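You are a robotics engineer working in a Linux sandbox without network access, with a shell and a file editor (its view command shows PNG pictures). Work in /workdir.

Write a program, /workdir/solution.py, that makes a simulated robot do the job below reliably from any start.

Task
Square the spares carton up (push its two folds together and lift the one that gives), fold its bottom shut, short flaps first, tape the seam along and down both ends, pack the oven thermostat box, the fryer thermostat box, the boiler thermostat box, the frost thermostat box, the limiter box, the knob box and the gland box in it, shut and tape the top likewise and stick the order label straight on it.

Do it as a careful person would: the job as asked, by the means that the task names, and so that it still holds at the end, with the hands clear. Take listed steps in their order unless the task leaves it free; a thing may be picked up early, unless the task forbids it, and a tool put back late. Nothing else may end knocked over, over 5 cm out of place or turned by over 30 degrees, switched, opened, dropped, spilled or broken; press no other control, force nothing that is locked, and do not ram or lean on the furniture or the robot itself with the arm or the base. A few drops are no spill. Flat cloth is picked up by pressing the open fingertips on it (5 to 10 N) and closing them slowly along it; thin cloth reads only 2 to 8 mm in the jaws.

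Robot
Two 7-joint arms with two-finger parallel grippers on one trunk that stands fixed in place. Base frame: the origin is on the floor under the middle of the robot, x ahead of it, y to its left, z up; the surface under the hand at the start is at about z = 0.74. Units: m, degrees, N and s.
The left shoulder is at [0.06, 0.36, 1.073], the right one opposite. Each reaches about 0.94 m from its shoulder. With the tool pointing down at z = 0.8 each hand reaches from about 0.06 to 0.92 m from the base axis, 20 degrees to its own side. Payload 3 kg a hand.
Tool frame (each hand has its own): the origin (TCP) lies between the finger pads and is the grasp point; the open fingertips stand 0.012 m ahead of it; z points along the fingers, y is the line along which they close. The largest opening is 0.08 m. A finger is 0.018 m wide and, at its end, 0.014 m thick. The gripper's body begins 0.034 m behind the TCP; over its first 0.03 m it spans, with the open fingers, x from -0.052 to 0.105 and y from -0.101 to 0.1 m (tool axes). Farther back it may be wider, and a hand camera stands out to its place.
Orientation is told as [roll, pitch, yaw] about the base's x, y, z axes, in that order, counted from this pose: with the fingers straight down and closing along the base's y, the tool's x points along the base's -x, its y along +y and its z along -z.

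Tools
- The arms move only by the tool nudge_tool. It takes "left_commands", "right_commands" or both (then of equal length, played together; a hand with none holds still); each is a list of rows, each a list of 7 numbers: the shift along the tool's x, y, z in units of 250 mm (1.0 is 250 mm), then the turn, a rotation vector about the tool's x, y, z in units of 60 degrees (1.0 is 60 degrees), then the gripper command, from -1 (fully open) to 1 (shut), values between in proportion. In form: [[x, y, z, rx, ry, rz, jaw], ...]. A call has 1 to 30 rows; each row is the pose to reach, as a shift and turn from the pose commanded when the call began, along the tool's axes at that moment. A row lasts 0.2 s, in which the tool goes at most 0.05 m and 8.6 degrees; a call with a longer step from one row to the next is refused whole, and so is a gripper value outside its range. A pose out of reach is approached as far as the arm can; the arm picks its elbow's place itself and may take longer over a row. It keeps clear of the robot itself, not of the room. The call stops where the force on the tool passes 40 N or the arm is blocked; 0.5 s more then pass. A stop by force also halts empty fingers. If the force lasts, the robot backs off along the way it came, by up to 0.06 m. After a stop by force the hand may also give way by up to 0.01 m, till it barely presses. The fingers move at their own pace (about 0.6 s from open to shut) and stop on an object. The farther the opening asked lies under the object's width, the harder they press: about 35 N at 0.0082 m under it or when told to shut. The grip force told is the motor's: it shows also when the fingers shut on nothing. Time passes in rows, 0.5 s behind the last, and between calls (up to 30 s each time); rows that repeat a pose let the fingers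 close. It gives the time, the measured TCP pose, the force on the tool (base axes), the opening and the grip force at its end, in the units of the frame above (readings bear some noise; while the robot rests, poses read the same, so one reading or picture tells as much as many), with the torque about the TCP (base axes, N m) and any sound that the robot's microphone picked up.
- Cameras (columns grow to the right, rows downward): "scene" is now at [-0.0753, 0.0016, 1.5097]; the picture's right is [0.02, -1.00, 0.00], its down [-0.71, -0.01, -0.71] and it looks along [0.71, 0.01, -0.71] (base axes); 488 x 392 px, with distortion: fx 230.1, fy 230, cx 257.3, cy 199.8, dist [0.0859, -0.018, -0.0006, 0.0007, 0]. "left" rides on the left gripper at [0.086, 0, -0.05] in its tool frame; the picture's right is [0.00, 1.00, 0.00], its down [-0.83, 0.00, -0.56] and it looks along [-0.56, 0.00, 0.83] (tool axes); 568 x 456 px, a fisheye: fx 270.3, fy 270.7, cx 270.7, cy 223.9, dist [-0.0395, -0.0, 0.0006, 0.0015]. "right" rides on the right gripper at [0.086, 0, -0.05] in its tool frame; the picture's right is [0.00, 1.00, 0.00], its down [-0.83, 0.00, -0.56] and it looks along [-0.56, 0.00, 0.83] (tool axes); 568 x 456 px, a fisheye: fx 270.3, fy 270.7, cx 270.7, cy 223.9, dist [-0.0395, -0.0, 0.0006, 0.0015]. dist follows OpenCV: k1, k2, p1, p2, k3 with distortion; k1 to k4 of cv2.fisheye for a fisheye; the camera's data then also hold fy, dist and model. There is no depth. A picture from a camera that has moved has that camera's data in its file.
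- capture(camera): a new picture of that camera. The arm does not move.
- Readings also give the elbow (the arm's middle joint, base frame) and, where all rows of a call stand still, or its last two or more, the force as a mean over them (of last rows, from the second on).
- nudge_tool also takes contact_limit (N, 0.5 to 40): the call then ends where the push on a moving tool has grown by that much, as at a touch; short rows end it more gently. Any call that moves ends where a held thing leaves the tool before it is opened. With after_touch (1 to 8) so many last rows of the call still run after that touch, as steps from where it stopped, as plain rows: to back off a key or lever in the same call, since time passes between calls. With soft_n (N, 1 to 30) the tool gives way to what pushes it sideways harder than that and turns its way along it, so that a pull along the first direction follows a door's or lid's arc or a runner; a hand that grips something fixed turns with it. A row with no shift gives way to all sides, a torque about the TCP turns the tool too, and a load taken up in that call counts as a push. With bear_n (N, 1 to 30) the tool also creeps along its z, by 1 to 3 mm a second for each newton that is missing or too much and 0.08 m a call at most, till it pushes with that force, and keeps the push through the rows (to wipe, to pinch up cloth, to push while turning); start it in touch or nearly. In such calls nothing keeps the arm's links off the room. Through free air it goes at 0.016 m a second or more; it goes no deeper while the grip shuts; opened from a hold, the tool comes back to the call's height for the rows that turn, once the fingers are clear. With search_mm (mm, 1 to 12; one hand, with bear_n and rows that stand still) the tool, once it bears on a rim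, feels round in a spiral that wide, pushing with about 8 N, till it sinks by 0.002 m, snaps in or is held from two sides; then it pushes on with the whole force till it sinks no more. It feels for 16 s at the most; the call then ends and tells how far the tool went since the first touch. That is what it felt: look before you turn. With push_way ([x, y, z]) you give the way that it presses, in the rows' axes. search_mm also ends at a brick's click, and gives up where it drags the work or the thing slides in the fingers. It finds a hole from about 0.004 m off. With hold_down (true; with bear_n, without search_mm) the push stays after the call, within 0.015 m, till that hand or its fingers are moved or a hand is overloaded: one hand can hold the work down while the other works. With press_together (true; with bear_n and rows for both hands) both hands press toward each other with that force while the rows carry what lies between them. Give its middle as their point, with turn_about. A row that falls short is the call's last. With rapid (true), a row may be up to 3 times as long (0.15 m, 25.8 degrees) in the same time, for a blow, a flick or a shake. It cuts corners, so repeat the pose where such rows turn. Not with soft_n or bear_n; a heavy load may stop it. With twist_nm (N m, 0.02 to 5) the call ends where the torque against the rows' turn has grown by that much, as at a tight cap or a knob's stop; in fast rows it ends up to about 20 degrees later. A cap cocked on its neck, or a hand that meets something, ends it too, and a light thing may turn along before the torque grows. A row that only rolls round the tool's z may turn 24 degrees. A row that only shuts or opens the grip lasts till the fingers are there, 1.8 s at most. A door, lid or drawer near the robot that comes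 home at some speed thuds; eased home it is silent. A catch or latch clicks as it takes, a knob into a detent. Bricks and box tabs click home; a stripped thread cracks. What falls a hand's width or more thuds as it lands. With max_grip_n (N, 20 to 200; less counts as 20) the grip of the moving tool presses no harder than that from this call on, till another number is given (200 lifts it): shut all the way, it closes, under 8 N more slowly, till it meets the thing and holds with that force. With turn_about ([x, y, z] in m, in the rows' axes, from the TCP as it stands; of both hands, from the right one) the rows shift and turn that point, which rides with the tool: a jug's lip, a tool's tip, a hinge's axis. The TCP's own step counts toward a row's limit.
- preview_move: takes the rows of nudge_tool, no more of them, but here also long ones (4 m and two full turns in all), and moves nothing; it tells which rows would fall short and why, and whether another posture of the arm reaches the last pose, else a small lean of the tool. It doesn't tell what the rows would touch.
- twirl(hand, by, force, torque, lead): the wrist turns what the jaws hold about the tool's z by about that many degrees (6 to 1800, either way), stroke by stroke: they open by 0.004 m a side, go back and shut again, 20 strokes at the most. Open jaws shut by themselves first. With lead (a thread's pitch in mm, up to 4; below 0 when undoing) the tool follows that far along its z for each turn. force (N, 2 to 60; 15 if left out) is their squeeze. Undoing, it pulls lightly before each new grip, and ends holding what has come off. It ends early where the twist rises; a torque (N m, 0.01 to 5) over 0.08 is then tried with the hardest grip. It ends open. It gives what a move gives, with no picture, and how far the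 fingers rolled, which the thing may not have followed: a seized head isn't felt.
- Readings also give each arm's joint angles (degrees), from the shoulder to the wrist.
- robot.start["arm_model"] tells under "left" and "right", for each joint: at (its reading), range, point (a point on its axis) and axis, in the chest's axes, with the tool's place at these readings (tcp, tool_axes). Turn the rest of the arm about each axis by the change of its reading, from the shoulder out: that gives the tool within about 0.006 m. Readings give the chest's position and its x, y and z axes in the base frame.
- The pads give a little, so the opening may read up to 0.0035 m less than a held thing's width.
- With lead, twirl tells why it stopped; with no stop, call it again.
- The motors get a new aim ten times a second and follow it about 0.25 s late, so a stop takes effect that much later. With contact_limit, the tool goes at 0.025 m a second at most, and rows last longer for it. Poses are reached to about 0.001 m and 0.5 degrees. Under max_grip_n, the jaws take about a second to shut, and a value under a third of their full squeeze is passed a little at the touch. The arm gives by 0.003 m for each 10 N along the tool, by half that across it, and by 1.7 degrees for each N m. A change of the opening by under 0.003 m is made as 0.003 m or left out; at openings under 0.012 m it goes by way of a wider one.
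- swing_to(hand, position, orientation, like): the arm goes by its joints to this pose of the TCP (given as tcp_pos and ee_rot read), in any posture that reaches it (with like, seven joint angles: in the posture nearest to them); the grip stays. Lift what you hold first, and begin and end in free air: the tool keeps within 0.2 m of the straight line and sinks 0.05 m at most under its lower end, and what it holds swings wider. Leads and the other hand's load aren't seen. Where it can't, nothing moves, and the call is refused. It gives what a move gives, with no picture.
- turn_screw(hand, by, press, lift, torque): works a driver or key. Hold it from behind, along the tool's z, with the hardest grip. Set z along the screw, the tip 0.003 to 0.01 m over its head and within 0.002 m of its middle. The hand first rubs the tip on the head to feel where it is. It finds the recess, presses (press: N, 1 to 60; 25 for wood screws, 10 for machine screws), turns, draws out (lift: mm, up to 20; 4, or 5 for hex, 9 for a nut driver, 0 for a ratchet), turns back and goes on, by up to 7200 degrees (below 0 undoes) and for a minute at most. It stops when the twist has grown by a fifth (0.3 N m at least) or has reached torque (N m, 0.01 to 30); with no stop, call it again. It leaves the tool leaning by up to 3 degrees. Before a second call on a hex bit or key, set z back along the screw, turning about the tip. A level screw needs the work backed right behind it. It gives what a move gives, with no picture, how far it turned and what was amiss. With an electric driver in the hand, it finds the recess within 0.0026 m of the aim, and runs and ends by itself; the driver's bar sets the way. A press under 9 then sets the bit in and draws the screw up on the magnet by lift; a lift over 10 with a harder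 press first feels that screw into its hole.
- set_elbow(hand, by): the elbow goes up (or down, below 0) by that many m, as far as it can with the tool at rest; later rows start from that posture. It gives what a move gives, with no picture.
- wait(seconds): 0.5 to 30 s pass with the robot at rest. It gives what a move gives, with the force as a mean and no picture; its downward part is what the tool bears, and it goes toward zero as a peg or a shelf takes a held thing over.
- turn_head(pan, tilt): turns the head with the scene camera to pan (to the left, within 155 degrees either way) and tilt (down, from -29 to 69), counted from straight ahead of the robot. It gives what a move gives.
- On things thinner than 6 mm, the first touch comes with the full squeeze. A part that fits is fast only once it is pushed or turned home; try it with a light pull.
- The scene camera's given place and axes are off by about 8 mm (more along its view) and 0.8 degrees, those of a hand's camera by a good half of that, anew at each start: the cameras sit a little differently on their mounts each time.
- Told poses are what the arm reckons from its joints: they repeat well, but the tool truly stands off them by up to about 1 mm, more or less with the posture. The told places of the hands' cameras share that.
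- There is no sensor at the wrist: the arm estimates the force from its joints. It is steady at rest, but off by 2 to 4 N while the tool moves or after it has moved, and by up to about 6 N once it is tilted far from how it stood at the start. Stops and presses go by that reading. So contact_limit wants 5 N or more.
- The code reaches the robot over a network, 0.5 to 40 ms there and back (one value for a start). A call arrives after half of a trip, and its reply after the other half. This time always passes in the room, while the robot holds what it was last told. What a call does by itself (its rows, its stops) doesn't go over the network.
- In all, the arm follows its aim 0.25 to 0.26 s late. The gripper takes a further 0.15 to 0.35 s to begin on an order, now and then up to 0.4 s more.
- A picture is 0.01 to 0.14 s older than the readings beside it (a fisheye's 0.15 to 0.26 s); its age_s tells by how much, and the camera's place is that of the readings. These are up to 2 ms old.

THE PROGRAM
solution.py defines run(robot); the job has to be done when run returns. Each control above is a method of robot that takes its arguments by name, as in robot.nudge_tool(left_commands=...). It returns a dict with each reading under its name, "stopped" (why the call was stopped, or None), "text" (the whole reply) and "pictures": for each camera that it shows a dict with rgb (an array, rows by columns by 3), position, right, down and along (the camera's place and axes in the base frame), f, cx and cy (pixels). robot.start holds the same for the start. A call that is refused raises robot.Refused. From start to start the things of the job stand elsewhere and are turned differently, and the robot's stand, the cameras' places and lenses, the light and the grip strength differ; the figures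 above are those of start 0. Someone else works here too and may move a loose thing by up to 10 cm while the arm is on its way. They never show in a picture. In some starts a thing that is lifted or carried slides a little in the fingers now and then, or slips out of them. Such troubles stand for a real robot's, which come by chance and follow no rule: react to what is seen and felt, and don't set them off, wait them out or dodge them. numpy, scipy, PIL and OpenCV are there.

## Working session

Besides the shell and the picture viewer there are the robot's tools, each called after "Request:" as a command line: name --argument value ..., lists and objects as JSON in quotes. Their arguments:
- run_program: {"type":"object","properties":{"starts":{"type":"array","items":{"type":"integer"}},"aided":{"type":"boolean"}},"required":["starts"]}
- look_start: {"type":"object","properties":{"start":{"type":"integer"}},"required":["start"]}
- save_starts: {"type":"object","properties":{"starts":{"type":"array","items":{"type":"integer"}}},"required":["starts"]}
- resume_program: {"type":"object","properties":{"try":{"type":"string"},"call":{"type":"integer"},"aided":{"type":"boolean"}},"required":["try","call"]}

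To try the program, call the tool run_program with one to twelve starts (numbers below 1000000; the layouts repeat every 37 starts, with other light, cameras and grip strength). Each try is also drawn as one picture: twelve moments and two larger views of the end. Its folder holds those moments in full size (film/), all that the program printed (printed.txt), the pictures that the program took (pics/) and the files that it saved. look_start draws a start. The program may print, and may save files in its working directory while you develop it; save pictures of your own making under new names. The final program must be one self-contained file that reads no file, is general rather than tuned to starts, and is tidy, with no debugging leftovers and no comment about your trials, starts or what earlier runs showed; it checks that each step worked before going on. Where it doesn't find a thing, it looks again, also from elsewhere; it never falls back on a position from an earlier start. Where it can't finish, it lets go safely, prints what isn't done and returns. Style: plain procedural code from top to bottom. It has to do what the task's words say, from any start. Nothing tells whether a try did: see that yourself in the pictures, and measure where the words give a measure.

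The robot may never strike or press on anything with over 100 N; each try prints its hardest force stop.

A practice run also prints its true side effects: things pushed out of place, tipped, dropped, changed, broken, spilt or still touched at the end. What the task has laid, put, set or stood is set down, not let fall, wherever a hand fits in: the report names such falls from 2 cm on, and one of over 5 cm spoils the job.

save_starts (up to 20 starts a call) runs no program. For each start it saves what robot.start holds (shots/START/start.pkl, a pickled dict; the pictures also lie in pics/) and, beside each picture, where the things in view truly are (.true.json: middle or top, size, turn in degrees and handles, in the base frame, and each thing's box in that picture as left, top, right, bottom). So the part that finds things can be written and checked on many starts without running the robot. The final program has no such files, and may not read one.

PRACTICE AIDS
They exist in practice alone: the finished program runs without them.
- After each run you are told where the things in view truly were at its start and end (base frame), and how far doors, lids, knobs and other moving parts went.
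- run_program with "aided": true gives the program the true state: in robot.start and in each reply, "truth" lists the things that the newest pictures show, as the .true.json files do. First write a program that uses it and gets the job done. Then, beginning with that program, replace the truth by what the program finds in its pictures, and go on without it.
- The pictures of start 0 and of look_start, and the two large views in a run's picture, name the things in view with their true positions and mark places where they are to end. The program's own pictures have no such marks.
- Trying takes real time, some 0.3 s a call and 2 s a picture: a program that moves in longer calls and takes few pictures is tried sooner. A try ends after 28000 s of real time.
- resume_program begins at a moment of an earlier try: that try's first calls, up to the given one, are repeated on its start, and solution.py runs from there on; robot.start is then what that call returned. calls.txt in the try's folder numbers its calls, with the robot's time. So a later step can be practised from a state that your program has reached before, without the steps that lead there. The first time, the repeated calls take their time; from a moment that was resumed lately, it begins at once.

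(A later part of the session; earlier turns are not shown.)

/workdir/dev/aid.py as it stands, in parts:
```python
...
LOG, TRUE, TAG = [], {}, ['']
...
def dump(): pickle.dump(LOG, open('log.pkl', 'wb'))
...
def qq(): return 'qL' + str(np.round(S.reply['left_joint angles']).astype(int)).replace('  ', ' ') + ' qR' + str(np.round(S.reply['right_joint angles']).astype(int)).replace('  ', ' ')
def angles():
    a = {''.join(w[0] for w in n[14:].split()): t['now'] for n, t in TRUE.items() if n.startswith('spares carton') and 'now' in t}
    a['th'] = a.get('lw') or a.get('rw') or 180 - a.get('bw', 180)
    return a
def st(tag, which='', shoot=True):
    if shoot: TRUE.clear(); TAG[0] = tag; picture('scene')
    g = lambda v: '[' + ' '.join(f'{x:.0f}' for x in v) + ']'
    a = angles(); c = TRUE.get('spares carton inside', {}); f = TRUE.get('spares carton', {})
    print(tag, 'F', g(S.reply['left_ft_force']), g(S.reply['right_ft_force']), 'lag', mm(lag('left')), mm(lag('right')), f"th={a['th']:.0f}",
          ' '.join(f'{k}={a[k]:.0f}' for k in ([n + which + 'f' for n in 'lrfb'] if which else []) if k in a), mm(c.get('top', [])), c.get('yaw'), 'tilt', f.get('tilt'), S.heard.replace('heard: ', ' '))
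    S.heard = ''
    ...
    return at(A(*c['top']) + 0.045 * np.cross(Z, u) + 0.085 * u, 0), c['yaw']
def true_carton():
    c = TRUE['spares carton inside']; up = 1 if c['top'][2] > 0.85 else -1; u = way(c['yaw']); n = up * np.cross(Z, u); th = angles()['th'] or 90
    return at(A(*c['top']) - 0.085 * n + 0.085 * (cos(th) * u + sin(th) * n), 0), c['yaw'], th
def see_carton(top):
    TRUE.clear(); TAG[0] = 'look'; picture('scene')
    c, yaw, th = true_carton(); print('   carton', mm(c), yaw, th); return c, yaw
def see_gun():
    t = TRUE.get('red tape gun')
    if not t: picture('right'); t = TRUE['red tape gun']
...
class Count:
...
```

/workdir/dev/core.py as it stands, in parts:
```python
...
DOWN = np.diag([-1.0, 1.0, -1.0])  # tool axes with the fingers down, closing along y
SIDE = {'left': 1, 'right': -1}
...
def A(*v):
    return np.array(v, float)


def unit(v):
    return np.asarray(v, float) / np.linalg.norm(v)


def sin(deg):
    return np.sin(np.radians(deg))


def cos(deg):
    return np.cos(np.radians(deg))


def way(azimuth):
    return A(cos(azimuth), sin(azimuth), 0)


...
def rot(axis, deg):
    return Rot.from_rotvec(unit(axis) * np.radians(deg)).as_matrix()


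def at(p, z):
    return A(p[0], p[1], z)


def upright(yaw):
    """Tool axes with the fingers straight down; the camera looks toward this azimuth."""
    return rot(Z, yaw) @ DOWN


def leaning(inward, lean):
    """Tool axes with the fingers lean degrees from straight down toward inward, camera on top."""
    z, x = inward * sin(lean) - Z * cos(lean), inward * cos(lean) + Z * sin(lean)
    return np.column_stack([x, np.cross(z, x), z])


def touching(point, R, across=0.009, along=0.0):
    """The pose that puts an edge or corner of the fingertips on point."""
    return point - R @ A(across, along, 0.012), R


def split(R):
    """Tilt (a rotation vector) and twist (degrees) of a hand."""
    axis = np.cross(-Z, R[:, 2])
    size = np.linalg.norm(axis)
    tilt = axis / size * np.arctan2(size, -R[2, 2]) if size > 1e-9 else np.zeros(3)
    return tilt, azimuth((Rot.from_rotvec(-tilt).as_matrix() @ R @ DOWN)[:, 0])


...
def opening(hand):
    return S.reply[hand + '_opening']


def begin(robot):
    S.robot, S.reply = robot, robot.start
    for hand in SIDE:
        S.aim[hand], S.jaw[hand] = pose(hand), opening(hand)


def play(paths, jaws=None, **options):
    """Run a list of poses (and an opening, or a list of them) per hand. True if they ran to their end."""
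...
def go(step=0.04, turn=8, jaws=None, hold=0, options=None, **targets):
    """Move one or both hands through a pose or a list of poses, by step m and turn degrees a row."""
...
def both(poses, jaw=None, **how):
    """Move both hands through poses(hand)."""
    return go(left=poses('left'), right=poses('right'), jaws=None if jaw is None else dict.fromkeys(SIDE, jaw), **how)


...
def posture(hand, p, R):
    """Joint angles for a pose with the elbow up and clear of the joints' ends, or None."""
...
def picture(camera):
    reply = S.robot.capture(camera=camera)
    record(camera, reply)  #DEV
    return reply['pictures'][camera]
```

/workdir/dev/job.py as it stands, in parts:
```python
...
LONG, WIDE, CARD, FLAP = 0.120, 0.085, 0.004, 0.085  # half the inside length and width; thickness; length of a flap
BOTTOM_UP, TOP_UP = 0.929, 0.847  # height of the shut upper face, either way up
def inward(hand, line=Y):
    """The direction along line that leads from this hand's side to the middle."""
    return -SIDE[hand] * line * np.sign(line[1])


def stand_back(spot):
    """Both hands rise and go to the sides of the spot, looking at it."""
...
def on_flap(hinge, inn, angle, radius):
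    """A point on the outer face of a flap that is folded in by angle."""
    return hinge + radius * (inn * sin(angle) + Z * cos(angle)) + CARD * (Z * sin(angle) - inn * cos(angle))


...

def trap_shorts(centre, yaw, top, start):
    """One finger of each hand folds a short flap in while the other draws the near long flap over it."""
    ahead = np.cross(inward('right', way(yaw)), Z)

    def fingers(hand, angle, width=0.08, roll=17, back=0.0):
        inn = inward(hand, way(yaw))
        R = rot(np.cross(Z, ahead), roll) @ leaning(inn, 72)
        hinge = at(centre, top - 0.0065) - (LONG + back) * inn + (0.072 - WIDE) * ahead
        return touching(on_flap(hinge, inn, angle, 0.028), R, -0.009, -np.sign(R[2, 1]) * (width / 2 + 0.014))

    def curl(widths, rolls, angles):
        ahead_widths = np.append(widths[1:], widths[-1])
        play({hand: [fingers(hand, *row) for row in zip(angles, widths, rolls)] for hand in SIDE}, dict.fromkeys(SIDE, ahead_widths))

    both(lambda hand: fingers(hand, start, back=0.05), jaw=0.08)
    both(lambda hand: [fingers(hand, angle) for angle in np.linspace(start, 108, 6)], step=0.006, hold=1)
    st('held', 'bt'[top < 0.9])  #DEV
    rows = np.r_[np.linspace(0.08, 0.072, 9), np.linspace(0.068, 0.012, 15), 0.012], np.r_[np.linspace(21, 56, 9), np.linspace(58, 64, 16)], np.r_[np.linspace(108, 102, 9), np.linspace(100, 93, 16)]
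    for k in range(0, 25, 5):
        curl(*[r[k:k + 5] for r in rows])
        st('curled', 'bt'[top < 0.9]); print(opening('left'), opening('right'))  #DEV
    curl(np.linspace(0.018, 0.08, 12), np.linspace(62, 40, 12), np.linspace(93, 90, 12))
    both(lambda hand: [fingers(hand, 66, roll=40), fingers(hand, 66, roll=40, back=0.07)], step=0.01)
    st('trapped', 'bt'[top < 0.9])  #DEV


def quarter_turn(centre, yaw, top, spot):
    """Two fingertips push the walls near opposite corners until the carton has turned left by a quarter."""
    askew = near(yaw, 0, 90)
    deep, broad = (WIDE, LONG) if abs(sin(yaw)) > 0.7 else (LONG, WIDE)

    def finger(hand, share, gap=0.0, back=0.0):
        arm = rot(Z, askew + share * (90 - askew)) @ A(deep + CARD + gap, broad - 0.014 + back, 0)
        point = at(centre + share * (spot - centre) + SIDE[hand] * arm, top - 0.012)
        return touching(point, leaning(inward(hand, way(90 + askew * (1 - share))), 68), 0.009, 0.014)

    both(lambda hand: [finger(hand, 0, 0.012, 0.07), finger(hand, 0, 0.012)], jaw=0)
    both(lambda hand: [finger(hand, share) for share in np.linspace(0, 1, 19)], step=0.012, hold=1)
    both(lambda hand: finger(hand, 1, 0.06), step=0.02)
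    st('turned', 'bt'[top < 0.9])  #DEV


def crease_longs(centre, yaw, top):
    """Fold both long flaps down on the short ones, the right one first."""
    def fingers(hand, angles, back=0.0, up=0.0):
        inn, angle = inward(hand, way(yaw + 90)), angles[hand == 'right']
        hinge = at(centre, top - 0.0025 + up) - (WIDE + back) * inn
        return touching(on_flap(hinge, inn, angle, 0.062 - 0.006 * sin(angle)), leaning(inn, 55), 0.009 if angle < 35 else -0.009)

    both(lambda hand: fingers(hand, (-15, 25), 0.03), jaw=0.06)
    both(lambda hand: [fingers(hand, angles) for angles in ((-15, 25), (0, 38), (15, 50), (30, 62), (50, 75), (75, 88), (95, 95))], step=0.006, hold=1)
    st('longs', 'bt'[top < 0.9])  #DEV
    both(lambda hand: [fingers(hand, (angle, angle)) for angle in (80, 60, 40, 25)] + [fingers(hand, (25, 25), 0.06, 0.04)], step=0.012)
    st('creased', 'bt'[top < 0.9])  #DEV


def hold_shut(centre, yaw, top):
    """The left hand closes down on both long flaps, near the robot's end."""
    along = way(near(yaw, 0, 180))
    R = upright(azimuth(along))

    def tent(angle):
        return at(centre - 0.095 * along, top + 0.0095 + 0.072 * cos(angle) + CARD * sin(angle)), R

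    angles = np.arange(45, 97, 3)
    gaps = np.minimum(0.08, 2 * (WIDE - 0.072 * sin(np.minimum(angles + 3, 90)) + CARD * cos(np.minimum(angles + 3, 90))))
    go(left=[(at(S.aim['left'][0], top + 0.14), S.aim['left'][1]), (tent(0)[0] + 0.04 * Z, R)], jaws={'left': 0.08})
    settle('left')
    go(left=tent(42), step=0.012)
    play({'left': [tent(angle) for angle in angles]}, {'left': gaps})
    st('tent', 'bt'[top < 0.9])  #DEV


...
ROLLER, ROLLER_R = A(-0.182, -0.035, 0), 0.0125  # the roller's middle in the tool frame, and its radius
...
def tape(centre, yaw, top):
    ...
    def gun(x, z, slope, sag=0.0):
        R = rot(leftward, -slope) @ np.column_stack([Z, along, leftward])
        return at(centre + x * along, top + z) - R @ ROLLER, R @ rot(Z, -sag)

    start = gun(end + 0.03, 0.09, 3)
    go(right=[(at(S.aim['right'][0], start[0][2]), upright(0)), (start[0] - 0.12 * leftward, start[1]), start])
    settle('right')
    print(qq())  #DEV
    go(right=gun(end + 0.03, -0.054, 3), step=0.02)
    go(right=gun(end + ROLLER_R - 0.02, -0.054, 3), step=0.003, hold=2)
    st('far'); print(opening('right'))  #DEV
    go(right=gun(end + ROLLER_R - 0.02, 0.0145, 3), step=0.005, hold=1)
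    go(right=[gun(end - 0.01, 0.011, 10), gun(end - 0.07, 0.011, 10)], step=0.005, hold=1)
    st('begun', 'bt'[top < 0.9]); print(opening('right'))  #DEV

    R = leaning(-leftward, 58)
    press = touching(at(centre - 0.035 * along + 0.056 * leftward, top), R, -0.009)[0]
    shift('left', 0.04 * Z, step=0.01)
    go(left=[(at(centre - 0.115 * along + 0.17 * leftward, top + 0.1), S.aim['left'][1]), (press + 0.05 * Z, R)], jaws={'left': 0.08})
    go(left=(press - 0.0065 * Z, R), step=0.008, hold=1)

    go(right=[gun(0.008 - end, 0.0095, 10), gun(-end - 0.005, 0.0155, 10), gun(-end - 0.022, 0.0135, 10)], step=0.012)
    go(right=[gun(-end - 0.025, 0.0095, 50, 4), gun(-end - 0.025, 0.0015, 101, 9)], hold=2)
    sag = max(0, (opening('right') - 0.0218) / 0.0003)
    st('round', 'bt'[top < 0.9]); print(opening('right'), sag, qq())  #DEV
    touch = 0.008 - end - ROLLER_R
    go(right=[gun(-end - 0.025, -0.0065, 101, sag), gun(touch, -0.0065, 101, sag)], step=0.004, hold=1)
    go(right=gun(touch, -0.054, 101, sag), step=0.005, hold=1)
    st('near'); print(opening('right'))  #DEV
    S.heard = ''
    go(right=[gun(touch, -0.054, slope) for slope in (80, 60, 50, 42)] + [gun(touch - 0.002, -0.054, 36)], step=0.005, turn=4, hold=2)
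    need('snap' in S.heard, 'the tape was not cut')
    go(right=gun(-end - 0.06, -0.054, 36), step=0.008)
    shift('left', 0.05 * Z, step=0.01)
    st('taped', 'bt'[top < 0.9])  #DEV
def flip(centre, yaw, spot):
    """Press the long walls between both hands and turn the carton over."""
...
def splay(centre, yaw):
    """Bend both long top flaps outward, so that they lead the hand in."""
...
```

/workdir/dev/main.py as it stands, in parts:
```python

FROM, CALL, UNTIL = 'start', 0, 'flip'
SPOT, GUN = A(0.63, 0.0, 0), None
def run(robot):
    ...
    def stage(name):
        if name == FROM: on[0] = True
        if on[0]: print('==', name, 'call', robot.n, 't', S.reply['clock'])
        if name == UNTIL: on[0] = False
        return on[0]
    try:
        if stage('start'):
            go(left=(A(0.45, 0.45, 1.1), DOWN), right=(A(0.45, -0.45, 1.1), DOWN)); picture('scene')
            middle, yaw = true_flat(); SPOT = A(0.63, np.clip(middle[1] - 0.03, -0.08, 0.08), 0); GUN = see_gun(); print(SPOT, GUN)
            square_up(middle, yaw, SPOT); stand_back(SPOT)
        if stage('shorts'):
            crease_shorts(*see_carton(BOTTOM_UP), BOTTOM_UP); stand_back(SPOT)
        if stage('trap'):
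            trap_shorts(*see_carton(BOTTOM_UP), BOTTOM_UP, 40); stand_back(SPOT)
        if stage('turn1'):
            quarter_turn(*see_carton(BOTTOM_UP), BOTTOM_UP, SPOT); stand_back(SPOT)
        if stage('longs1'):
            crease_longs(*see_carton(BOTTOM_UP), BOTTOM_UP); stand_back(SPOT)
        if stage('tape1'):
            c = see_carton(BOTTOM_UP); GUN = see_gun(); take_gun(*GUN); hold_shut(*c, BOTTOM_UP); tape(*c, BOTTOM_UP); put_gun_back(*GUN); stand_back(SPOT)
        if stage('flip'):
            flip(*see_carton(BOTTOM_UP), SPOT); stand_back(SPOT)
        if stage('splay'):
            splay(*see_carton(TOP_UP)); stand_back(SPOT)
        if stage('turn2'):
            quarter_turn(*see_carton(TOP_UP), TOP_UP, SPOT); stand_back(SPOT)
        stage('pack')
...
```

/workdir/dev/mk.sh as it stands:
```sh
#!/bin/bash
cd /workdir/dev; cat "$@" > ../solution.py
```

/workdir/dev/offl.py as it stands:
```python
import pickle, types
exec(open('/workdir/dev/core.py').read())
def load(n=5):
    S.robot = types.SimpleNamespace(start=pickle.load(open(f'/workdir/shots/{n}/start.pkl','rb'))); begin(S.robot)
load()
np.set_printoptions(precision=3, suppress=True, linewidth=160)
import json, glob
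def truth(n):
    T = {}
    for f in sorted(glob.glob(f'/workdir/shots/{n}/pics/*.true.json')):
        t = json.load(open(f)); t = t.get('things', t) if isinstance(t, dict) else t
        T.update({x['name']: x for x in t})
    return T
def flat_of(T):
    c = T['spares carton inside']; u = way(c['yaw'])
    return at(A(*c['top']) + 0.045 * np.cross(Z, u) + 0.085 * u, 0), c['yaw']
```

```bash
cd /workdir/dev; python3 - <<'E'
s=open('job.py').read()
a=s.index("def trap_shorts");b=s.index("def quarter_turn")
s=s[:a]+'''def crease_long(centre, yaw, top, far, start):
    """One finger of each hand holds a short flap down while the other draws a long flap over it and presses it flat."""
    across = np.cross(inward('right', way(yaw)), Z) * (-1 if far else 1)

    def fingers(hand, deep, angle, roll, width, back=0.0, up=0.0):
        inn = inward(hand, way(yaw))
        R = rot(np.cross(Z, across), roll) @ leaning(inn, 72)
        hinge = at(centre, top - 0.0065 + up) - (LONG + back) * inn + (deep - WIDE) * across
        return touching(on_flap(hinge, inn, angle, 0.028), R, -0.009, -np.sign(R[2, 1]) * (width / 2 + 0.014))

    both(lambda hand: fingers(hand, 0.072, start, 17, 0.08, 0.06), jaw=0.08)
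    both(lambda hand: [fingers(hand, 0.072, angle, 17, 0.08) for angle in np.linspace(start, 108, 6)], step=0.006, hold=1)
    st('held', 'bt'[top < 0.9])  #DEV
    keys = A((0.072, 108, 17, 0.08), (0.072, 102, 56, 0.072), (0.072, 94, 64, 0.016), (0.088, 90, 45, 0.027), (0.112, 90, 25, 0.045), (0.117, 96, 2, 0.045))
    for a, b, count in zip(keys, keys[1:], (9, 14, 4, 5, 6)):
        rows = np.linspace(a, b, count + 1)[1:]
        play({hand: [fingers(hand, *row) for row in rows] for hand in SIDE}, dict.fromkeys(SIDE, rows[:, 3]))
        st('curled', 'bt'[top < 0.9])  #DEV
    print(qq())  #DEV
    both(lambda hand: [fingers(hand, 0.112, 90, 2, 0.045, 0, 0.075), fingers(hand, 0.112, 90, 2, 0.045, 0.07, 0.075)], step=0.012)
    st('trapped', 'bt'[top < 0.9])  #DEV


'''+s[b:]
a=s.index("def crease_longs");b=s.index("def hold_shut")
s=s[:a]+s[b:]
open('job.py','w').write(s)
s=open('main.py').read()
s=s.replace("trap_shorts(*see_carton(BOTTOM_UP), BOTTOM_UP, 40); stand_back(SPOT)","crease_long(*see_carton(BOTTOM_UP), BOTTOM_UP, False, 40); stand_back(SPOT)\n            crease_long(*see_carton(BOTTOM_UP), BOTTOM_UP, True, 70); stand_back(SPOT)")
s=s.replace("""        if stage('longs1'):
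            crease_longs(*see_carton(BOTTOM_UP), BOTTOM_UP); stand_back(SPOT)
""","")
s=s.replace("'start', 0, 'flip'","'trap', 35, 'flip'").replace("A(0.63, 0.0, 0), None","A(0.63, -0.08, 0), None")
open('main.py','w').write(s)
E
./mk.sh core.py aid.py job.py main.py
```

```text
(no output)
```

Request:
resume_program --try "054_start26" --call 35 --aided true

```text
start 26: the program ran to its end; ended at 198 s after 71 calls; force stops 0; side effects: sp carton back bottom is still touched; sp gun is still touched; picture: runs/055_start26/film.png
truly, at the start (base frame, m): spares carton middle [0.629, 0.005, 0.742], turned -80.0 degrees; oven thermostat box middle [0.565, 0.229, 0.76], turned -55.0 degrees; spares carton inside top [0.585, -0.002, 0.828], turned -80.0 degrees; fryer thermostat box middle [0.832, 0.061, 0.76], turned 147.0 degrees; boiler thermostat box middle [0.853, 0.206, 0.76], turned -46.0 degrees; frost thermostat box middle [0.574, 0.402, 0.76], turned 68.0 degrees; limiter box middle [0.675, 0.233, 0.758], turned -30.0 degrees; knob box middle [0.706, 0.436, 0.761], turned -23.0 degrees; gland box middle [0.71, 0.328, 0.755], turned 57.0 degrees; order label middle [0.775, -0.558, 0.815], turned -85.0 degrees; spares carton back bottom flap middle [0.565, -0.178, 0.752], turned to 0.0 degrees (shut 90.0, open 0.0); spares carton back wall middle [0.658, -0.162, 0.752], turned to 178.0 degrees (shut 90.0, open 0.0); spares carton back top flap middle [0.75, -0.146, 0.752], turned to 0.0 degrees (shut 90.0, open 0.0); red tape gun middle [0.656, -0.393, 0.769], turned 3.0 degrees; spares carton front bottom flap middle [0.536, -0.011, 0.742], turned to 0.0 degrees (shut 90.0, open 0.0); spares carton left bottom flap middle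 [0.534, 0.025, 0.749], turned to 0.0 degrees (shut 90.0, open 0.0)
truly, at the end (base frame, m): spares carton middle [0.639, -0.182, 0.876], turned 1.0 degrees; oven thermostat box middle [0.565, 0.229, 0.76], turned -55.0 degrees; spares carton inside top [0.637, -0.095, 0.921], turned 1.0 degrees; fryer thermostat box middle [0.832, 0.061, 0.76], turned 147.0 degrees; boiler thermostat box middle [0.853, 0.206, 0.76], turned -46.0 degrees; frost thermostat box middle [0.574, 0.402, 0.76], turned 68.0 degrees; limiter box middle [0.675, 0.233, 0.758], turned -30.0 degrees; knob box middle [0.706, 0.436, 0.761], turned -23.0 degrees; gland box middle [0.71, 0.328, 0.755], turned 57.0 degrees; spares carton back bottom flap middle [0.637, -0.051, 0.927], turned to 90.0 degrees (shut 90.0, open 0.0); red tape gun middle [0.457, -0.079, 1.021], turned 0.0 degrees; spares carton back wall middle [0.636, -0.008, 0.876], turned to 90.1 degrees (shut 90.0, open 0.0); spares carton left bottom flap middle [0.559, -0.096, 0.923], turned to 89.7 degrees (shut 90.0, open 0.0); spares carton front bottom flap middle [0.638, -0.138, 0.927], turned to 90.0 degrees (shut 90.0, open 0.0); spares carton left wall middle [0.516, -0.097, 0.876], turned to 89.9 degrees (shut 90.0, open 0.0); spares carton back top flap middle [0.636, -0.009, 0.783], turned to 1.9 degrees (shut 90.0, open 0.0)
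truly, parts that move: spares carton back bottom flap turns from 90 (shut) to 0 (open) degrees: 0 at the start, 0 to 90.3 on the way, 90 at the end; spares carton back wall turns from 90 (shut) to 0 (open) degrees: 178 at the start, 45 to 178 on the way, 90.1 at the end; spares carton back top flap turns from 90 (shut) to 0 (open) degrees: 0 at the start, -0.7 to 1.9 on the way, 1.9 at the end; spares carton front bottom flap turns from 90 (shut) to 0 (open) degrees: 0 at the start, 0 to 90.2 on the way, 90 at the end; spares carton left bottom flap turns from 90 (shut) to 0 (open) degrees: 0 at the start, 0 to 97.1 on the way, 89.7 at the end; spares carton left wall turns from 90 (shut) to 0 (open) degrees: 2 at the start, 2 to 135 on the way, 89.9 at the end; spares carton left top flap turns from 90 (shut) to 0 (open) degrees: 0 at the start, 0 to 0 on the way, 0 at the end; spares carton right bottom flap turns from 90 (shut) to 0 (open) degrees: 48.3 at the start, 48.3 to 96.5 on the way, 85.6 at the end
88 fbf=64 bbf=0 [635 -78 921] -92.0 tilt 90 
curled F [1 0 4] [-1 -2 2] lag [-0 -0 -1] [-0 -1 -1] th=89 lbf=88 rbf=87 fbf=56 bbf=0 [648 -79 921] -93.0 tilt 90 
curled F [2 -1 2] [-2 -2 3] lag [0 0 -0] [-0 -1 -1] th=89 lbf=88 rbf=85 fbf=40 bbf=0 [670 -80 921] -93.0 tilt 90 
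curled F [0 0 8] [-2 -2 7] lag [-0 -1 -2] [-0 -0 -4] th=89 lbf=87 rbf=84 fbf=32 bbf=0 [687 -81 921] -92.0 tilt 90 
qL[ 4 31 16 110 84 61 45] qR[ -6 24  7 119 79 72 41]
trapped F [2 0 2] [0 -0 -2] lag [0 0 -0] [-0 -0 0] th=89 lbf=86 rbf=82 fbf=26 bbf=0 [688 -80 921] -92.0 tilt 90 
   carton [688 -82 0] -92.0 88.9
held F [2 2 8] [0 -1 4] lag [-0 -0 -3] [-1 0 -3] th=89 lbf=96 rbf=96 fbf=26 bbf=0 [687 -80 921] -92.0 tilt 90 
curled F [5 1 12] [-2 -2 12] lag [-2 -1 -6] [-1 0 -6] th=89 lbf=87 rbf=86 fbf=26 bbf=25 [685 -79 921] -92.0 tilt 90 
curled F [3 2 10] [-0 -3 7] lag [-1 -1 -4] [-1 0 -3] th=89 lbf=88 fbf=26 bbf=64 [680 -80 921] -92.0 tilt 90 
curled F [4 2 4] [1 -1 1] lag [-0 0 -0] [-1 0 -0] th=89 lbf=87 rbf=88 fbf=26 bbf=57 [669 -81 921] -91.0 tilt 90 
curled F [4 -0 6] [1 -2 0] lag [-1 -0 -2] [0 -0 -1] th=90 lbf=87 rbf=88 fbf=26 bbf=47 [653 -79 921] -92.0 tilt 90 
curled F [2 0 28] [-0 -1 25] lag [-2 -0 -14] [-2 1 -13] th=90 lbf=88 fbf=26 bbf=66 [657 -79 921] -92.0 tilt 90 
qL[ 4 39 15 96 80 61 45] qR[ -6 32  8 106 78 72 40]
trapped F [1 0 2] [1 -1 -1] lag [0 -0 -0] [-0 0 1] th=90 lbf=85 rbf=86 fbf=26 bbf=32 [647 -79 921] -92.0 tilt 90 
== turn1 call 69 t 105.5
   carton [647 -80 0] -92.0 89.6
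turned F [2 0 2] [0 -0 -1] lag [0 -0 -1] [0 -0 -0] th=90 lbf=85 rbf=86 fbf=26 bbf=31 [629 -80 921] 0.0 tilt 90 
== tape1 call 76 t 119.9
   carton [629 -80 0] 0.0 89.7
tent F [1 1 12] [0 -1 -4] lag [-0 1 -7] [1 0 -0] th=90 lbf=90 fbf=90 bbf=90 [629 -95 921] 0.0 tilt 90 
qL[ 25 26 20 104 -11 52 50] qR[-3 44 16 63 82 78 72]
far F [-1 2 12] [6 -1 -5] lag [-0 1 -7] [-3 1 -1] th=90  [629 -95 921] 0.0 tilt 90 
0.0225
begun F [0 1 11] [2 0 1] lag [-0 1 -7] [-1 -1 -2] th=90 lbf=90 fbf=90 bbf=90 [629 -95 921] 0.0 tilt 90  rip, rip
0.0221
round F [2 -0 16] [-0 -1 -6] lag [-1 1 -7] [-1 -2 1] th=90 lbf=90 fbf=90 bbf=90 [629 -95 921] 0.0 tilt 90  snap
0.0221 1.0000000000000056 qL[ 7 25 22 114 78 43 52] qR[ -6  3  24 169 108  86 -102]
near F [2 -0 15] [-4 -1 -6] lag [-1 1 -7] [-0 -1 1] th=90  [635 -95 921] 1.0 tilt 90 
0.0218
TROUBLE the tape was not cut qL[ 7 25 22 114 78 43 52] qR[ -7 -7 20 154 103 85 -4]
end F [1 -1 15] [-4 -2 -7] lag [-1 1 -7] [0 -1 1] th=90 lbf=90 fbf=90 bbf=90 [637 -95 921] 1.0 tilt 90
```

```bash
cd /workdir; python3 dev/lp.py 2.0 3 -6: s:190,100,370,260; tail -22 runs/055_start26/calls.txt | tr '\n' ';'
```

```text
/workdir/runs/055_start26/ 6 (640, 1080, 3)
85 144.4 s nudge_tool;86 144.4 s capture;87 150.9 s nudge_tool;88 152.1 s nudge_tool;89 154.2 s nudge_tool;90 157.8 s nudge_tool;91 157.8 s capture;92 161.4 s nudge_tool;93 165.7 s nudge_tool;94 165.7 s capture;95 167.1 s nudge_tool;96 172.4 s nudge_tool;97 174.8 s nudge_tool;98 179.1 s nudge_tool;99 182.6 s nudge_tool;100 182.7 s capture;101 185.0 s nudge_tool;102 187.7 s nudge_tool;103 187.8 s capture;104 194.3 s nudge_tool;105 198.0 s nudge_tool;106 198.1 s capture;
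```

View /workdir/view/a.png

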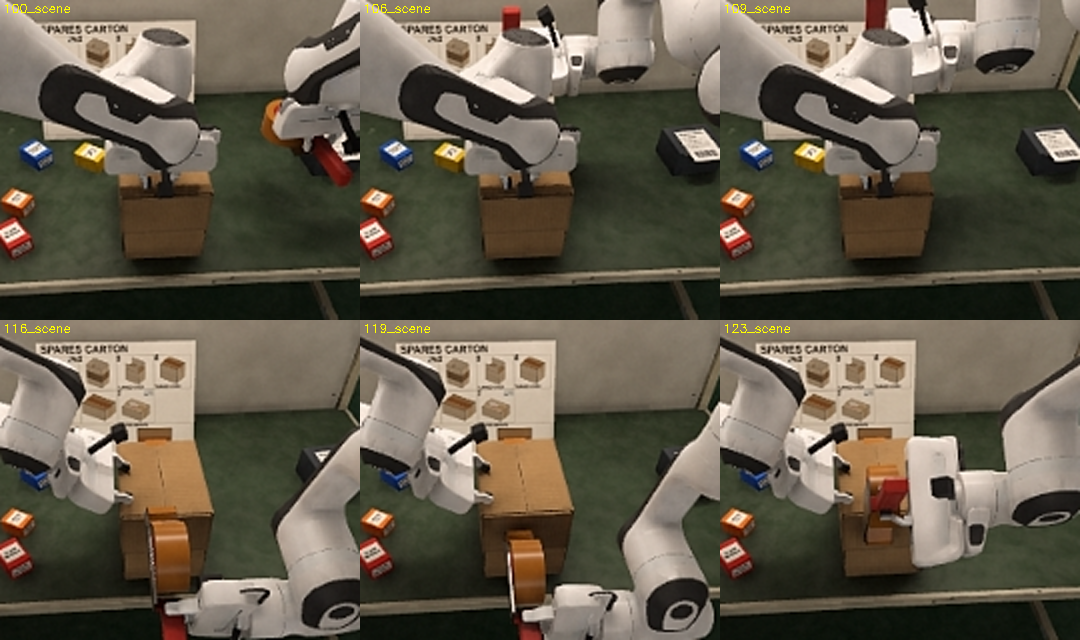

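```bash
cd /workdir/dev; python3 - <<'E'
s=open('job.py').read()
a=s.index("    keys = A((0.072, 108");b=s.index("    print(qq())  #DEV\n    both(lambda hand: [fingers(hand, 0.112, 90")
s=s[:a]+'''
    def curl(hands, keys, counts):
        rows = np.vstack([np.linspace(a, b, count + 1)[1:] for a, b, count in zip(keys, keys[1:], counts)])
        play({hand: [fingers(hand, *row) for row in rows] for hand in hands}, dict.fromkeys(hands, rows[:, 3]))
        st('curled', 'bt'[top < 0.9])  #DEV

    pinched, slid_out = (0.072, 96, 64, 0.016), (0.112, 108, 25, 0.045)
    curl(SIDE, [(0.072, 108, 17, 0.08), (0.072, 102, 56, 0.072), pinched], (9, 14))
    for hand in SIDE:
        curl([hand], [pinched, (0.074, 84, 60, 0.022), (0.09, 84, 44, 0.029), (0.112, 84, 25, 0.045), slid_out], (2, 3, 4, 3))
    curl(SIDE, [slid_out, (0.112, 100, 2, 0.045), (0.112, 100, 2, 0.045)], (6, 1))
'''+s[b:]
s=s.replace("gun(end - 0.01, 0.011, 10), gun(end - 0.07, 0.011, 10)","gun(end - 0.01, 0.008, 10), gun(end - 0.07, 0.008, 10)")
a=s.index("    go(right=[gun(0.008 - end, 0.0095");b=s.index("    go(right=[gun(-end - 0.025, -0.0065, 101")
s=s[:a]+'''    for x in (0.0, -0.06, 0.008 - end):
        go(right=gun(x, 0.008, 10), step=0.012, hold=1); st('top')  #DEV
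    go(right=[gun(-end - 0.005, 0.0155, 10), gun(-end - 0.022, 0.0135, 10)], step=0.012); st('off')
    sag = 0
    for slope, z in ((50, 0.0095), (80, 0.005), (101, 0.0015)):
        go(right=gun(-end - 0.025, z, slope, sag), hold=1)
        sag = max(0, (opening('right') - 0.0218) / 0.0003)
        st('round'); print(opening('right'), sag)  #DEV
    touch = 0.006 - end - ROLLER_R
'''+s[b:]
open('job.py','w').write(s)
E
./mk.sh core.py aid.py job.py main.py
```

```text
(no output)
```

Request:
resume_program --try "054_start26" --call 35 --aided true

```text
start 26: the program crashed; ended at 59 s after 1 calls; force stops 0; side effects: none; picture: runs/056_start26/film.png
truly, at the start (base frame, m): spares carton middle [0.629, 0.005, 0.742], turned -80.0 degrees; oven thermostat box middle [0.565, 0.229, 0.76], turned -55.0 degrees; spares carton inside top [0.585, -0.002, 0.828], turned -80.0 degrees; fryer thermostat box middle [0.832, 0.061, 0.76], turned 147.0 degrees; boiler thermostat box middle [0.853, 0.206, 0.76], turned -46.0 degrees; frost thermostat box middle [0.574, 0.402, 0.76], turned 68.0 degrees; limiter box middle [0.675, 0.233, 0.758], turned -30.0 degrees; knob box middle [0.706, 0.436, 0.761], turned -23.0 degrees; gland box middle [0.71, 0.328, 0.755], turned 57.0 degrees; order label middle [0.775, -0.558, 0.815], turned -85.0 degrees; spares carton back bottom flap middle [0.565, -0.178, 0.752], turned to 0.0 degrees (shut 90.0, open 0.0); spares carton back wall middle [0.658, -0.162, 0.752], turned to 178.0 degrees (shut 90.0, open 0.0); spares carton back top flap middle [0.75, -0.146, 0.752], turned to 0.0 degrees (shut 90.0, open 0.0); red tape gun middle [0.656, -0.393, 0.769], turned 3.0 degrees; spares carton front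 bottom flap middle [0.536, -0.011, 0.742], turned to 0.0 degrees (shut 90.0, open 0.0); spares carton left bottom flap middle [0.534, 0.025, 0.749], turned to 0.0 degrees (shut 90.0, open 0.0)
truly, at the end (base frame, m): spares carton middle [0.541, -0.075, 0.876], turned -92.0 degrees; oven thermostat box middle [0.565, 0.229, 0.76], turned -55.0 degrees; fryer thermostat box middle [0.832, 0.061, 0.76], turned 147.0 degrees; boiler thermostat box middle [0.853, 0.206, 0.76], turned -46.0 degrees; frost thermostat box middle [0.574, 0.402, 0.76], turned 68.0 degrees; limiter box middle [0.675, 0.233, 0.758], turned -30.0 degrees; knob box middle [0.706, 0.436, 0.761], turned -23.0 degrees; gland box middle [0.71, 0.328, 0.755], turned 57.0 degrees; order label middle [0.775, -0.558, 0.815], turned -85.0 degrees; red tape gun middle [0.656, -0.388, 0.769], turned 6.0 degrees; spares carton left wall middle [0.632, 0.042, 0.876], turned to 89.1 degrees (shut 90.0, open 0.0); spares carton right wall middle [0.623, -0.201, 0.876], turned to 89.1 degrees (shut 90.0, open 0.0); spares carton left bottom flap middle [0.631, 0.01, 0.952], turned to 48.9 degrees (shut 90.0, open 0.0); spares carton right bottom flap middle [0.625, -0.169, 0.952], turned to 48.3 degrees (shut 90.0, open 0.0); spares carton left top flap middle [0.632, 0.042, 0.787], turned to 0.0 degrees (shut 90.0, open 0.0); spares carton right top flap middle [0.623, -0.201, 0.787], turned to -0.0 degrees (shut 90.0, open 0.0)
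truly, parts that move: spares carton back bottom flap turns from 90 (shut) to 0 (open) degrees: 0 at the start, 0 to 0 on the way, 0 at the end; spares carton back wall turns from 90 (shut) to 0 (open) degrees: 178 at the start, 178 to 178 on the way, 178 at the end; spares carton back top flap turns from 90 (shut) to 0 (open) degrees: 0 at the start, 0 to 0 on the way, 0 at the end; spares carton front bottom flap turns from 90 (shut) to 0 (open) degrees: 0 at the start, 0 to 0 on the way, 0 at the end; spares carton left bottom flap turns from 90 (shut) to 0 (open) degrees: 0 at the start, 0 to 48.9 on the way, 48.9 at the end; spares carton left wall turns from 90 (shut) to 0 (open) degrees: 89.1 at the start, 89.1 to 89.1 on the way, 89.1 at the end; spares carton right wall turns from 90 (shut) to 0 (open) degrees: 89.1 at the start, 89.1 to 89.1 on the way, 89.1 at the end; spares carton right bottom flap turns from 90 (shut) to 0 (open) degrees: 48.3 at the start, 48.3 to 48.3 on the way, 48.3 at the end
== trap call 35 t 59.0
Traceback (most recent call last):
  File "solution.py", line 581, in run
    crease_long(*see_carton(BOTTOM_UP), BOTTOM_UP, False, 40); stand_back(SPOT)
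                 ~~~~~~~~~~^^^^^^^^^^^
  File "solution.py", line 254, in see_carton
    c, yaw, th = true_carton(); print('   carton', mm(c), yaw, th); return c, yaw
                 ~~~~~~~~~~~^^
  File "solution.py", line 250, in true_carton
    c = TRUE['spares carton inside']; up = 1 if c['top'][2] > 0.85 else -1; u = way(c['yaw']); n = up * np.cross(Z, u); th = angles()['th'] or 90
        ~~~~^^^^^^^^^^^^^^^^^^^^^^^^
KeyError: 'spares carton inside'
```

```bash
cd /workdir/dev; python3 - <<'E'
s=open('aid.py').read()
a=s.index("def true_carton");b=s.index("def see_carton")
s=s[:a]+'''def true_carton():
    th = angles()['th'] or 90
    if 'spares carton inside' in TRUE:
        c = TRUE['spares carton inside']; up = 1 if c['top'][2] > 0.85 else -1; u = way(c['yaw']); n = up * np.cross(Z, u)
        return at(A(*c['top']) - 0.085 * n + 0.085 * (cos(th) * u + sin(th) * n), 0), c['yaw'], th
    c = TRUE['spares carton']; up = 1 if c['centre'][2] > 0.84 else -1; u = way(c['yaw']); n = up * np.cross(Z, u)
    return at(A(*c['centre']) + 0.002 * n + 0.085 * (cos(th) * u + sin(th) * n), 0), c['yaw'], th
'''+s[b:]
s=s.replace("    c, yaw, th = true_carton();","    for cam in SIDE:\n        if 'spares carton inside' not in TRUE and 'spares carton' not in TRUE: picture(cam)\n    c, yaw, th = true_carton();")
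open('aid.py','w').write(s)
E
./mk.sh core.py aid.py job.py main.py
```

```text
(no output)
```

Request:
resume_program --try "054_start26" --call 35 --aided true

```text
start 26: the program ran to its end; ended at 224 s after 85 calls; force stops 0; side effects: none; picture: runs/057_start26/film.png
truly, at the start (base frame, m): spares carton middle [0.629, 0.005, 0.742], turned -80.0 degrees; oven thermostat box middle [0.565, 0.229, 0.76], turned -55.0 degrees; spares carton inside top [0.585, -0.002, 0.828], turned -80.0 degrees; fryer thermostat box middle [0.832, 0.061, 0.76], turned 147.0 degrees; boiler thermostat box middle [0.853, 0.206, 0.76], turned -46.0 degrees; frost thermostat box middle [0.574, 0.402, 0.76], turned 68.0 degrees; limiter box middle [0.675, 0.233, 0.758], turned -30.0 degrees; knob box middle [0.706, 0.436, 0.761], turned -23.0 degrees; gland box middle [0.71, 0.328, 0.755], turned 57.0 degrees; order label middle [0.775, -0.558, 0.815], turned -85.0 degrees; spares carton back bottom flap middle [0.565, -0.178, 0.752], turned to 0.0 degrees (shut 90.0, open 0.0); spares carton back wall middle [0.658, -0.162, 0.752], turned to 178.0 degrees (shut 90.0, open 0.0); spares carton back top flap middle [0.75, -0.146, 0.752], turned to 0.0 degrees (shut 90.0, open 0.0); red tape gun middle [0.656, -0.393, 0.769], turned 3.0 degrees; spares carton front bottom flap middle [0.536, -0.011, 0.742], turned to 0.0 degrees (shut 90.0, open 0.0); spares carton left bottom flap middle [0.534, 0.025, 0.749], turned to 0.0 degrees (shut 90.0, open 0.0)
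truly, at the end (base frame, m): spares carton middle [0.637, -0.165, 0.876], turned 2.0 degrees; oven thermostat box middle [0.565, 0.229, 0.76], turned -55.0 degrees; spares carton inside top [0.634, -0.078, 0.921], turned 2.0 degrees; fryer thermostat box middle [0.832, 0.061, 0.76], turned 147.0 degrees; boiler thermostat box middle [0.853, 0.206, 0.76], turned -46.0 degrees; frost thermostat box middle [0.574, 0.402, 0.76], turned 68.0 degrees; limiter box middle [0.675, 0.233, 0.758], turned -30.0 degrees; knob box middle [0.706, 0.436, 0.761], turned -23.0 degrees; gland box middle [0.71, 0.328, 0.755], turned 57.0 degrees; order label middle [0.775, -0.558, 0.815], turned -85.0 degrees; red tape gun middle [0.653, -0.389, 0.769], turned 6.0 degrees; spares carton back wall middle [0.636, 0.009, 0.876], turned to 91.8 degrees (shut 90.0, open 0.0); spares carton back bottom flap middle [0.638, -0.034, 0.927], turned to 90.3 degrees (shut 90.0, open 0.0); spares carton front bottom flap middle [0.635, -0.121, 0.927], turned to 90.2 degrees (shut 90.0, open 0.0); label feeder middle [0.801, -0.555, 0.777], turned -85.0 degrees; spares carton front top flap middle [0.637, -0.164, 0.783], turned to 0.8 degrees (shut 90.0, open 0.0)
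truly, parts that move: spares carton back bottom flap turns from 90 (shut) to 0 (open) degrees: 0 at the start, 0 to 90.3 on the way, 90.3 at the end; spares carton back wall turns from 90 (shut) to 0 (open) degrees: 178 at the start, 91 to 178 on the way, 91.8 at the end; spares carton back top flap turns from 90 (shut) to 0 (open) degrees: 0 at the start, 0 to 0.2 on the way, 0.2 at the end; spares carton front bottom flap turns from 90 (shut) to 0 (open) degrees: 0 at the start, 0 to 90.3 on the way, 90.2 at the end; spares carton left bottom flap turns from 90 (shut) to 0 (open) degrees: 0 at the start, 0 to 96.3 on the way, 90 at the end; spares carton left wall turns from 90 (shut) to 0 (open) degrees: 89.1 at the start, 87.8 to 89.2 on the way, 88.2 at the end; spares carton right wall turns from 90 (shut) to 0 (open) degrees: 89.1 at the start, 87.8 to 89.2 on the way, 88.2 at the end; spares carton right bottom flap turns from 90 (shut) to 0 (open) degrees: 48.3 at the start, 48.3 to 94.9 on the way, 90 at the end
th=89 lbf=94 rbf=94 fbf=72 bbf=0 [635 -78 921] -92.0 tilt 90 
curled F [3 1 12] [0 -2 9] lag [0 0 -5] [-1 -0 -4] th=89 lbf=90 rbf=90 fbf=90 bbf=0 [631 -78 921] -92.0 tilt 90 
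qL[ 3 30 16 111 84 61 45] qR[ -6 24  7 120 79 72 41]
trapped F [1 0 1] [1 -1 -2] lag [0 -0 0] [-0 0 0] th=89 lbf=88 rbf=85 fbf=43 bbf=0 [] None tilt 90 
   carton [643 -79 0] -91.0 88.8
held F [2 0 7] [-0 -2 5] lag [0 0 -3] [-1 0 -3] th=89 lbf=96 rbf=95 fbf=43 bbf=0 [] None tilt 90 
curled F [2 2 11] [-0 -2 8] lag [-1 -0 -5] [-1 -0 -5] th=88 lbf=89 rbf=89 fbf=42 bbf=66 [] None tilt 90 
curled F [-0 2 12] [1 -2 8] lag [-0 0 -5] [-2 -0 -4] th=88 lbf=93 rbf=89 fbf=42 bbf=71 [] None tilt 90 
curled F [3 -0 10] [-2 -2 7] lag [-0 0 -4] [-1 -0 -4] th=88 lbf=94 rbf=94 fbf=42 bbf=72 [] None tilt 90 
curled F [2 -1 10] [-0 -1 8] lag [-0 0 -5] [-1 -0 -4] th=88 lbf=90 rbf=90 fbf=42 bbf=90 [] None tilt 90 
qL[ 3 34 16 106 84 60 42] qR[ -6 28  7 113 78 72 39]
trapped F [2 -1 2] [0 0 -1] lag [-0 -0 -0] [-1 -0 -0] th=88 lbf=89 rbf=89 fbf=42 bbf=46 [] None tilt 90 
== turn1 call 65 t 108.3
   carton [629 -81 0] -91.0 88.0
turned F [1 0 1] [0 -1 -1] lag [0 -0 -1] [-1 -0 -0] th=88 lbf=88 rbf=89 fbf=42 bbf=45 [626 -80 921] 0.0 tilt 90 
== tape1 call 72 t 122.9
   carton [629 -80 0] 0.0 88.1
tent F [0 2 12] [-0 -2 -2] lag [-1 1 -6] [0 -0 -1] th=88 lbf=90 fbf=90 bbf=90 [] None tilt 90 
qL[ 25 26 20 104 -11 52 50] qR[-3 44 16 63 82 78 72]
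far F [-1 1 13] [5 -1 -6] lag [-1 1 -6] [-3 1 -1] th=88  [] None tilt 90 
0.0225
begun F [0 1 12] [3 -1 7] lag [-1 1 -6] [-1 -1 -6] th=88 lbf=90 fbf=90 bbf=90 [] None tilt 90  rip, rip rip, rip
0.0221
top F [2 0 16] [2 1 8] lag [-1 0 -7] [-1 -1 -6] th=88  [626 -79 921] 0.0 tilt 90  rip
top F [2 0 15] [2 -1 9] lag [-1 1 -7] [-2 -1 -6] th=88  [] None tilt 90  rip
top F [2 0 15] [2 -1 10] lag [-1 1 -7] [-2 -1 -6] th=88  [] None tilt 90  rip
off F [2 -0 15] [-1 -1 -6] lag [-1 1 -7] [-1 -2 0] th=88  [] None tilt 90 
round F [1 -0 15] [0 -1 -6] lag [-1 1 -7] [-1 -2 1] th=88  [] None tilt 90 
0.0221 1.0000000000000056
round F [0 -0 16] [-1 -0 -5] lag [-1 1 -7] [-1 -2 0] th=88  [626 -79 921] 0.0 tilt 90 
0.0221 1.0000000000000056
round F [0 0 15] [-0 -1 -6] lag [-1 1 -7] [-1 -2 1] th=88  [626 -79 921] 0.0 tilt 90 
0.0221 1.0000000000000056
near F [1 -0 15] [-4 -2 -6] lag [-1 1 -7] [0 -1 1] th=88  [631 -78 921] 1.0 tilt 90  rip rip
0.0221
taped F [1 1 1] [-0 -1 -6] lag [-0 0 0] [-1 -1 0] th=88 lbf=90 rbf=90 fbf=90 bbf=90 [634 -78 921] 2.0 tilt 90  rip snap
== flip call 120 t 223.9
```

```bash
cd /workdir/dev; cat > m2.py <<'E'

def cam_at(pos, target, right):
    al = unit(target - pos); r = unit(right - al * (right @ al)); C = np.column_stack([r, np.cross(al, r), al])
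    R = Rot.from_matrix(C @ np.array([[0, 1, 0], [-0.827, 0, -0.562], [-0.562, 0, 0.827]])).as_matrix()
    return pos - R @ A(0.086, 0, -0.05), R
def run(robot):
    robot = Count(robot, 120); begin(robot); SPOT = A(0.63, -0.08, 0)
    try:
        c, yaw = see_carton(BOTTOM_UP); picture('left'); picture('right')
        go(left=[(A(0.5, 0.2, 1.1), DOWN), (c + A(-0.14, 0, 1.03), DOWN)]); picture('left')
        go(left=[(c + A(0.1, 0.05, 1.06), upright(-90)), (c + A(0.16, 0.03, 1.01), upright(-170))]); picture('left')
        stand_back(SPOT)
        flip(*see_carton(BOTTOM_UP), SPOT); stand_back(SPOT); print(robot.n)
        splay(*see_carton(TOP_UP)); stand_back(SPOT); print(robot.n)
        quarter_turn(*see_carton(TOP_UP), TOP_UP, SPOT); stand_back(SPOT); print(robot.n)
    except Trouble as e: print('TROUBLE', e, qq()); st('end', 'b')
    finally: dump()
E
./mk.sh core.py aid.py job.py m2.py; cat > gofl.py <<'E'
exec(open('/workdir/dev/offl.py').read())
for h in SIDE:
  for turned in (0,45,90,135,180):
    inn=-SIDE[h]*Y; dip=-20*cos(turned); R=rot(Y,turned-180)@leaning(inn,90-dip)
    print(h,turned,np.round(split(R)[1]),posture(h,A(0.63,-0.08,0.9)-0.1*inn,R), R[:,2],R[:,0])
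E
python3 gofl.py
```

```text
left 0 -90.0 [  18.165   33.514    0.     109.429   91.774   63.291 -140.133] [-0.    -0.94  -0.342] [-0.     0.342 -0.94 ]
left 45 -54.0 [ 14.42   40.787   0.    101.725  87.299  79.503 -96.004] [-0.173 -0.97  -0.173] [-0.686  0.244 -0.686]
left 90 0.0 [ 14.219  40.79   -0.    107.435 102.154  82.571 -59.016] [ 0. -1. -0.] [-1. -0.  0.]
left 135 54.0 [ 18.003  33.467   0.    114.331 109.08   66.832 -15.129] [ 0.173 -0.97  -0.173] [-0.686 -0.244  0.686]
left 180 90.0 [ 18.165  33.514   0.    109.429  91.774  63.291  39.867] [ 0.    -0.94  -0.342] [ 0.    -0.342  0.94 ]
right 0 90.0 [  -8.64    30.575   10.75   115.165   75.361   68.947 -142.48 ] [-0.     0.94  -0.342] [-0.    -0.342 -0.94 ]
right 45 54.0 [ -1.804  38.551   0.    105.44   74.576  88.837 -98.994] [-0.173  0.97  -0.173] [-0.686 -0.244 -0.686]
right 90 -0.0 [ -2.948  38.919  -0.    111.     87.451  91.478 -59.956] [ 0.  1. -0.] [-1.  0.  0.]
right 135 -54.0 [ -0.013  30.463   0.    119.878  93.807  76.38  -15.798] [ 0.173  0.97  -0.173] [-0.686  0.244  0.686]
right 180 -90.0 [  1.058  30.151   0.    114.956  79.074  73.115  36.706] [ 0.     0.94  -0.342] [0.    0.342 0.94 ]
```

Request:
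resume_program --try "057_start26" --call 120 --aided true

```text
start 26: the program ran to its end; ended at 235 s after 7 calls; force stops 0; side effects: none; picture: runs/058_start26/film.png
truly, at the start (base frame, m): spares carton middle [0.629, 0.005, 0.742], turned -80.0 degrees; oven thermostat box middle [0.565, 0.229, 0.76], turned -55.0 degrees; spares carton inside top [0.585, -0.002, 0.828], turned -80.0 degrees; fryer thermostat box middle [0.832, 0.061, 0.76], turned 147.0 degrees; boiler thermostat box middle [0.853, 0.206, 0.76], turned -46.0 degrees; frost thermostat box middle [0.574, 0.402, 0.76], turned 68.0 degrees; limiter box middle [0.675, 0.233, 0.758], turned -30.0 degrees; knob box middle [0.706, 0.436, 0.761], turned -23.0 degrees; gland box middle [0.71, 0.328, 0.755], turned 57.0 degrees; order label middle [0.775, -0.558, 0.815], turned -85.0 degrees; spares carton back bottom flap middle [0.565, -0.178, 0.752], turned to 0.0 degrees (shut 90.0, open 0.0); spares carton back wall middle [0.658, -0.162, 0.752], turned to 178.0 degrees (shut 90.0, open 0.0); spares carton back top flap middle [0.75, -0.146, 0.752], turned to 0.0 degrees (shut 90.0, open 0.0); red tape gun middle [0.656, -0.393, 0.769], turned 3.0 degrees; spares carton front bottom flap middle [0.536, -0.011, 0.742], turned to 0.0 degrees (shut 90.0, open 0.0); spares carton left bottom flap middle [0.534, 0.025, 0.749], turned to 0.0 degrees (shut 90.0, open 0.0)
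truly, at the end (base frame, m): spares carton middle [0.636, -0.165, 0.876], turned 2.0 degrees; oven thermostat box middle [0.565, 0.229, 0.76], turned -55.0 degrees; spares carton inside top [0.634, -0.079, 0.921], turned 2.0 degrees; fryer thermostat box middle [0.832, 0.061, 0.76], turned 147.0 degrees; boiler thermostat box middle [0.853, 0.206, 0.76], turned -46.0 degrees; frost thermostat box middle [0.574, 0.402, 0.76], turned 68.0 degrees; limiter box middle [0.675, 0.233, 0.758], turned -30.0 degrees; knob box middle [0.706, 0.436, 0.761], turned -23.0 degrees; gland box middle [0.71, 0.328, 0.755], turned 57.0 degrees; order label middle [0.775, -0.558, 0.815], turned -85.0 degrees; spares carton right bottom flap middle [0.715, -0.075, 0.923], turned to 90.0 degrees (shut 90.0, open 0.0); spares carton back bottom flap middle [0.638, -0.035, 0.927], turned to 90.3 degrees (shut 90.0, open 0.0); spares carton right wall middle [0.758, -0.075, 0.876], turned to 88.2 degrees (shut 90.0, open 0.0); spares carton front bottom flap middle [0.635, -0.122, 0.927], turned to 90.2 degrees (shut 90.0, open 0.0); spares carton back wall middle [0.636, 0.008, 0.876], turned to 91.8 degrees (shut 90.0, open 0.0); spares carton left bottom flap middle [0.558, -0.082, 0.923], turned to 90.0 degrees (shut 90.0, open 0.0)
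truly, parts that move: spares carton back bottom flap turns from 90 (shut) to 0 (open) degrees: 0 at the start, 0 to 90.3 on the way, 90.3 at the end; spares carton back wall turns from 90 (shut) to 0 (open) degrees: 178 at the start, 91 to 178 on the way, 91.8 at the end; spares carton back top flap turns from 90 (shut) to 0 (open) degrees: 0 at the start, 0 to 0.5 on the way, 0.5 at the end; spares carton front bottom flap turns from 90 (shut) to 0 (open) degrees: 0 at the start, 0 to 90.3 on the way, 90.2 at the end; spares carton left bottom flap turns from 90 (shut) to 0 (open) degrees: 0 at the start, 0 to 96.3 on the way, 90 at the end; spares carton left wall turns from 90 (shut) to 0 (open) degrees: 89.1 at the start, 87.8 to 89.2 on the way, 88.2 at the end; spares carton right wall turns from 90 (shut) to 0 (open) degrees: 89.1 at the start, 87.8 to 89.2 on the way, 88.2 at the end; spares carton right bottom flap turns from 90 (shut) to 0 (open) degrees: 48.3 at the start, 48.3 to 94.9 on the way, 90 at the end
   carton [637 -79 0] 2.0 88.2
   !! None ['left hand out of reach, approached as far as the arm can: row 13 (row 13: the arm is stretched; short by 0.006 m and 4.0 degrees)']
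TROUBLE stopped qL[ 21 63 36 25 -32 96 -59] qR[-40 30 17 104 58 94 45]
end F [2 0 0] [-0 -1 -2] lag [0 0 0] [-0 0 -0] th=88 lbf=90 rbf=90 fbf=90 bbf=90 [634 -79 921] 2.0 tilt 90
```

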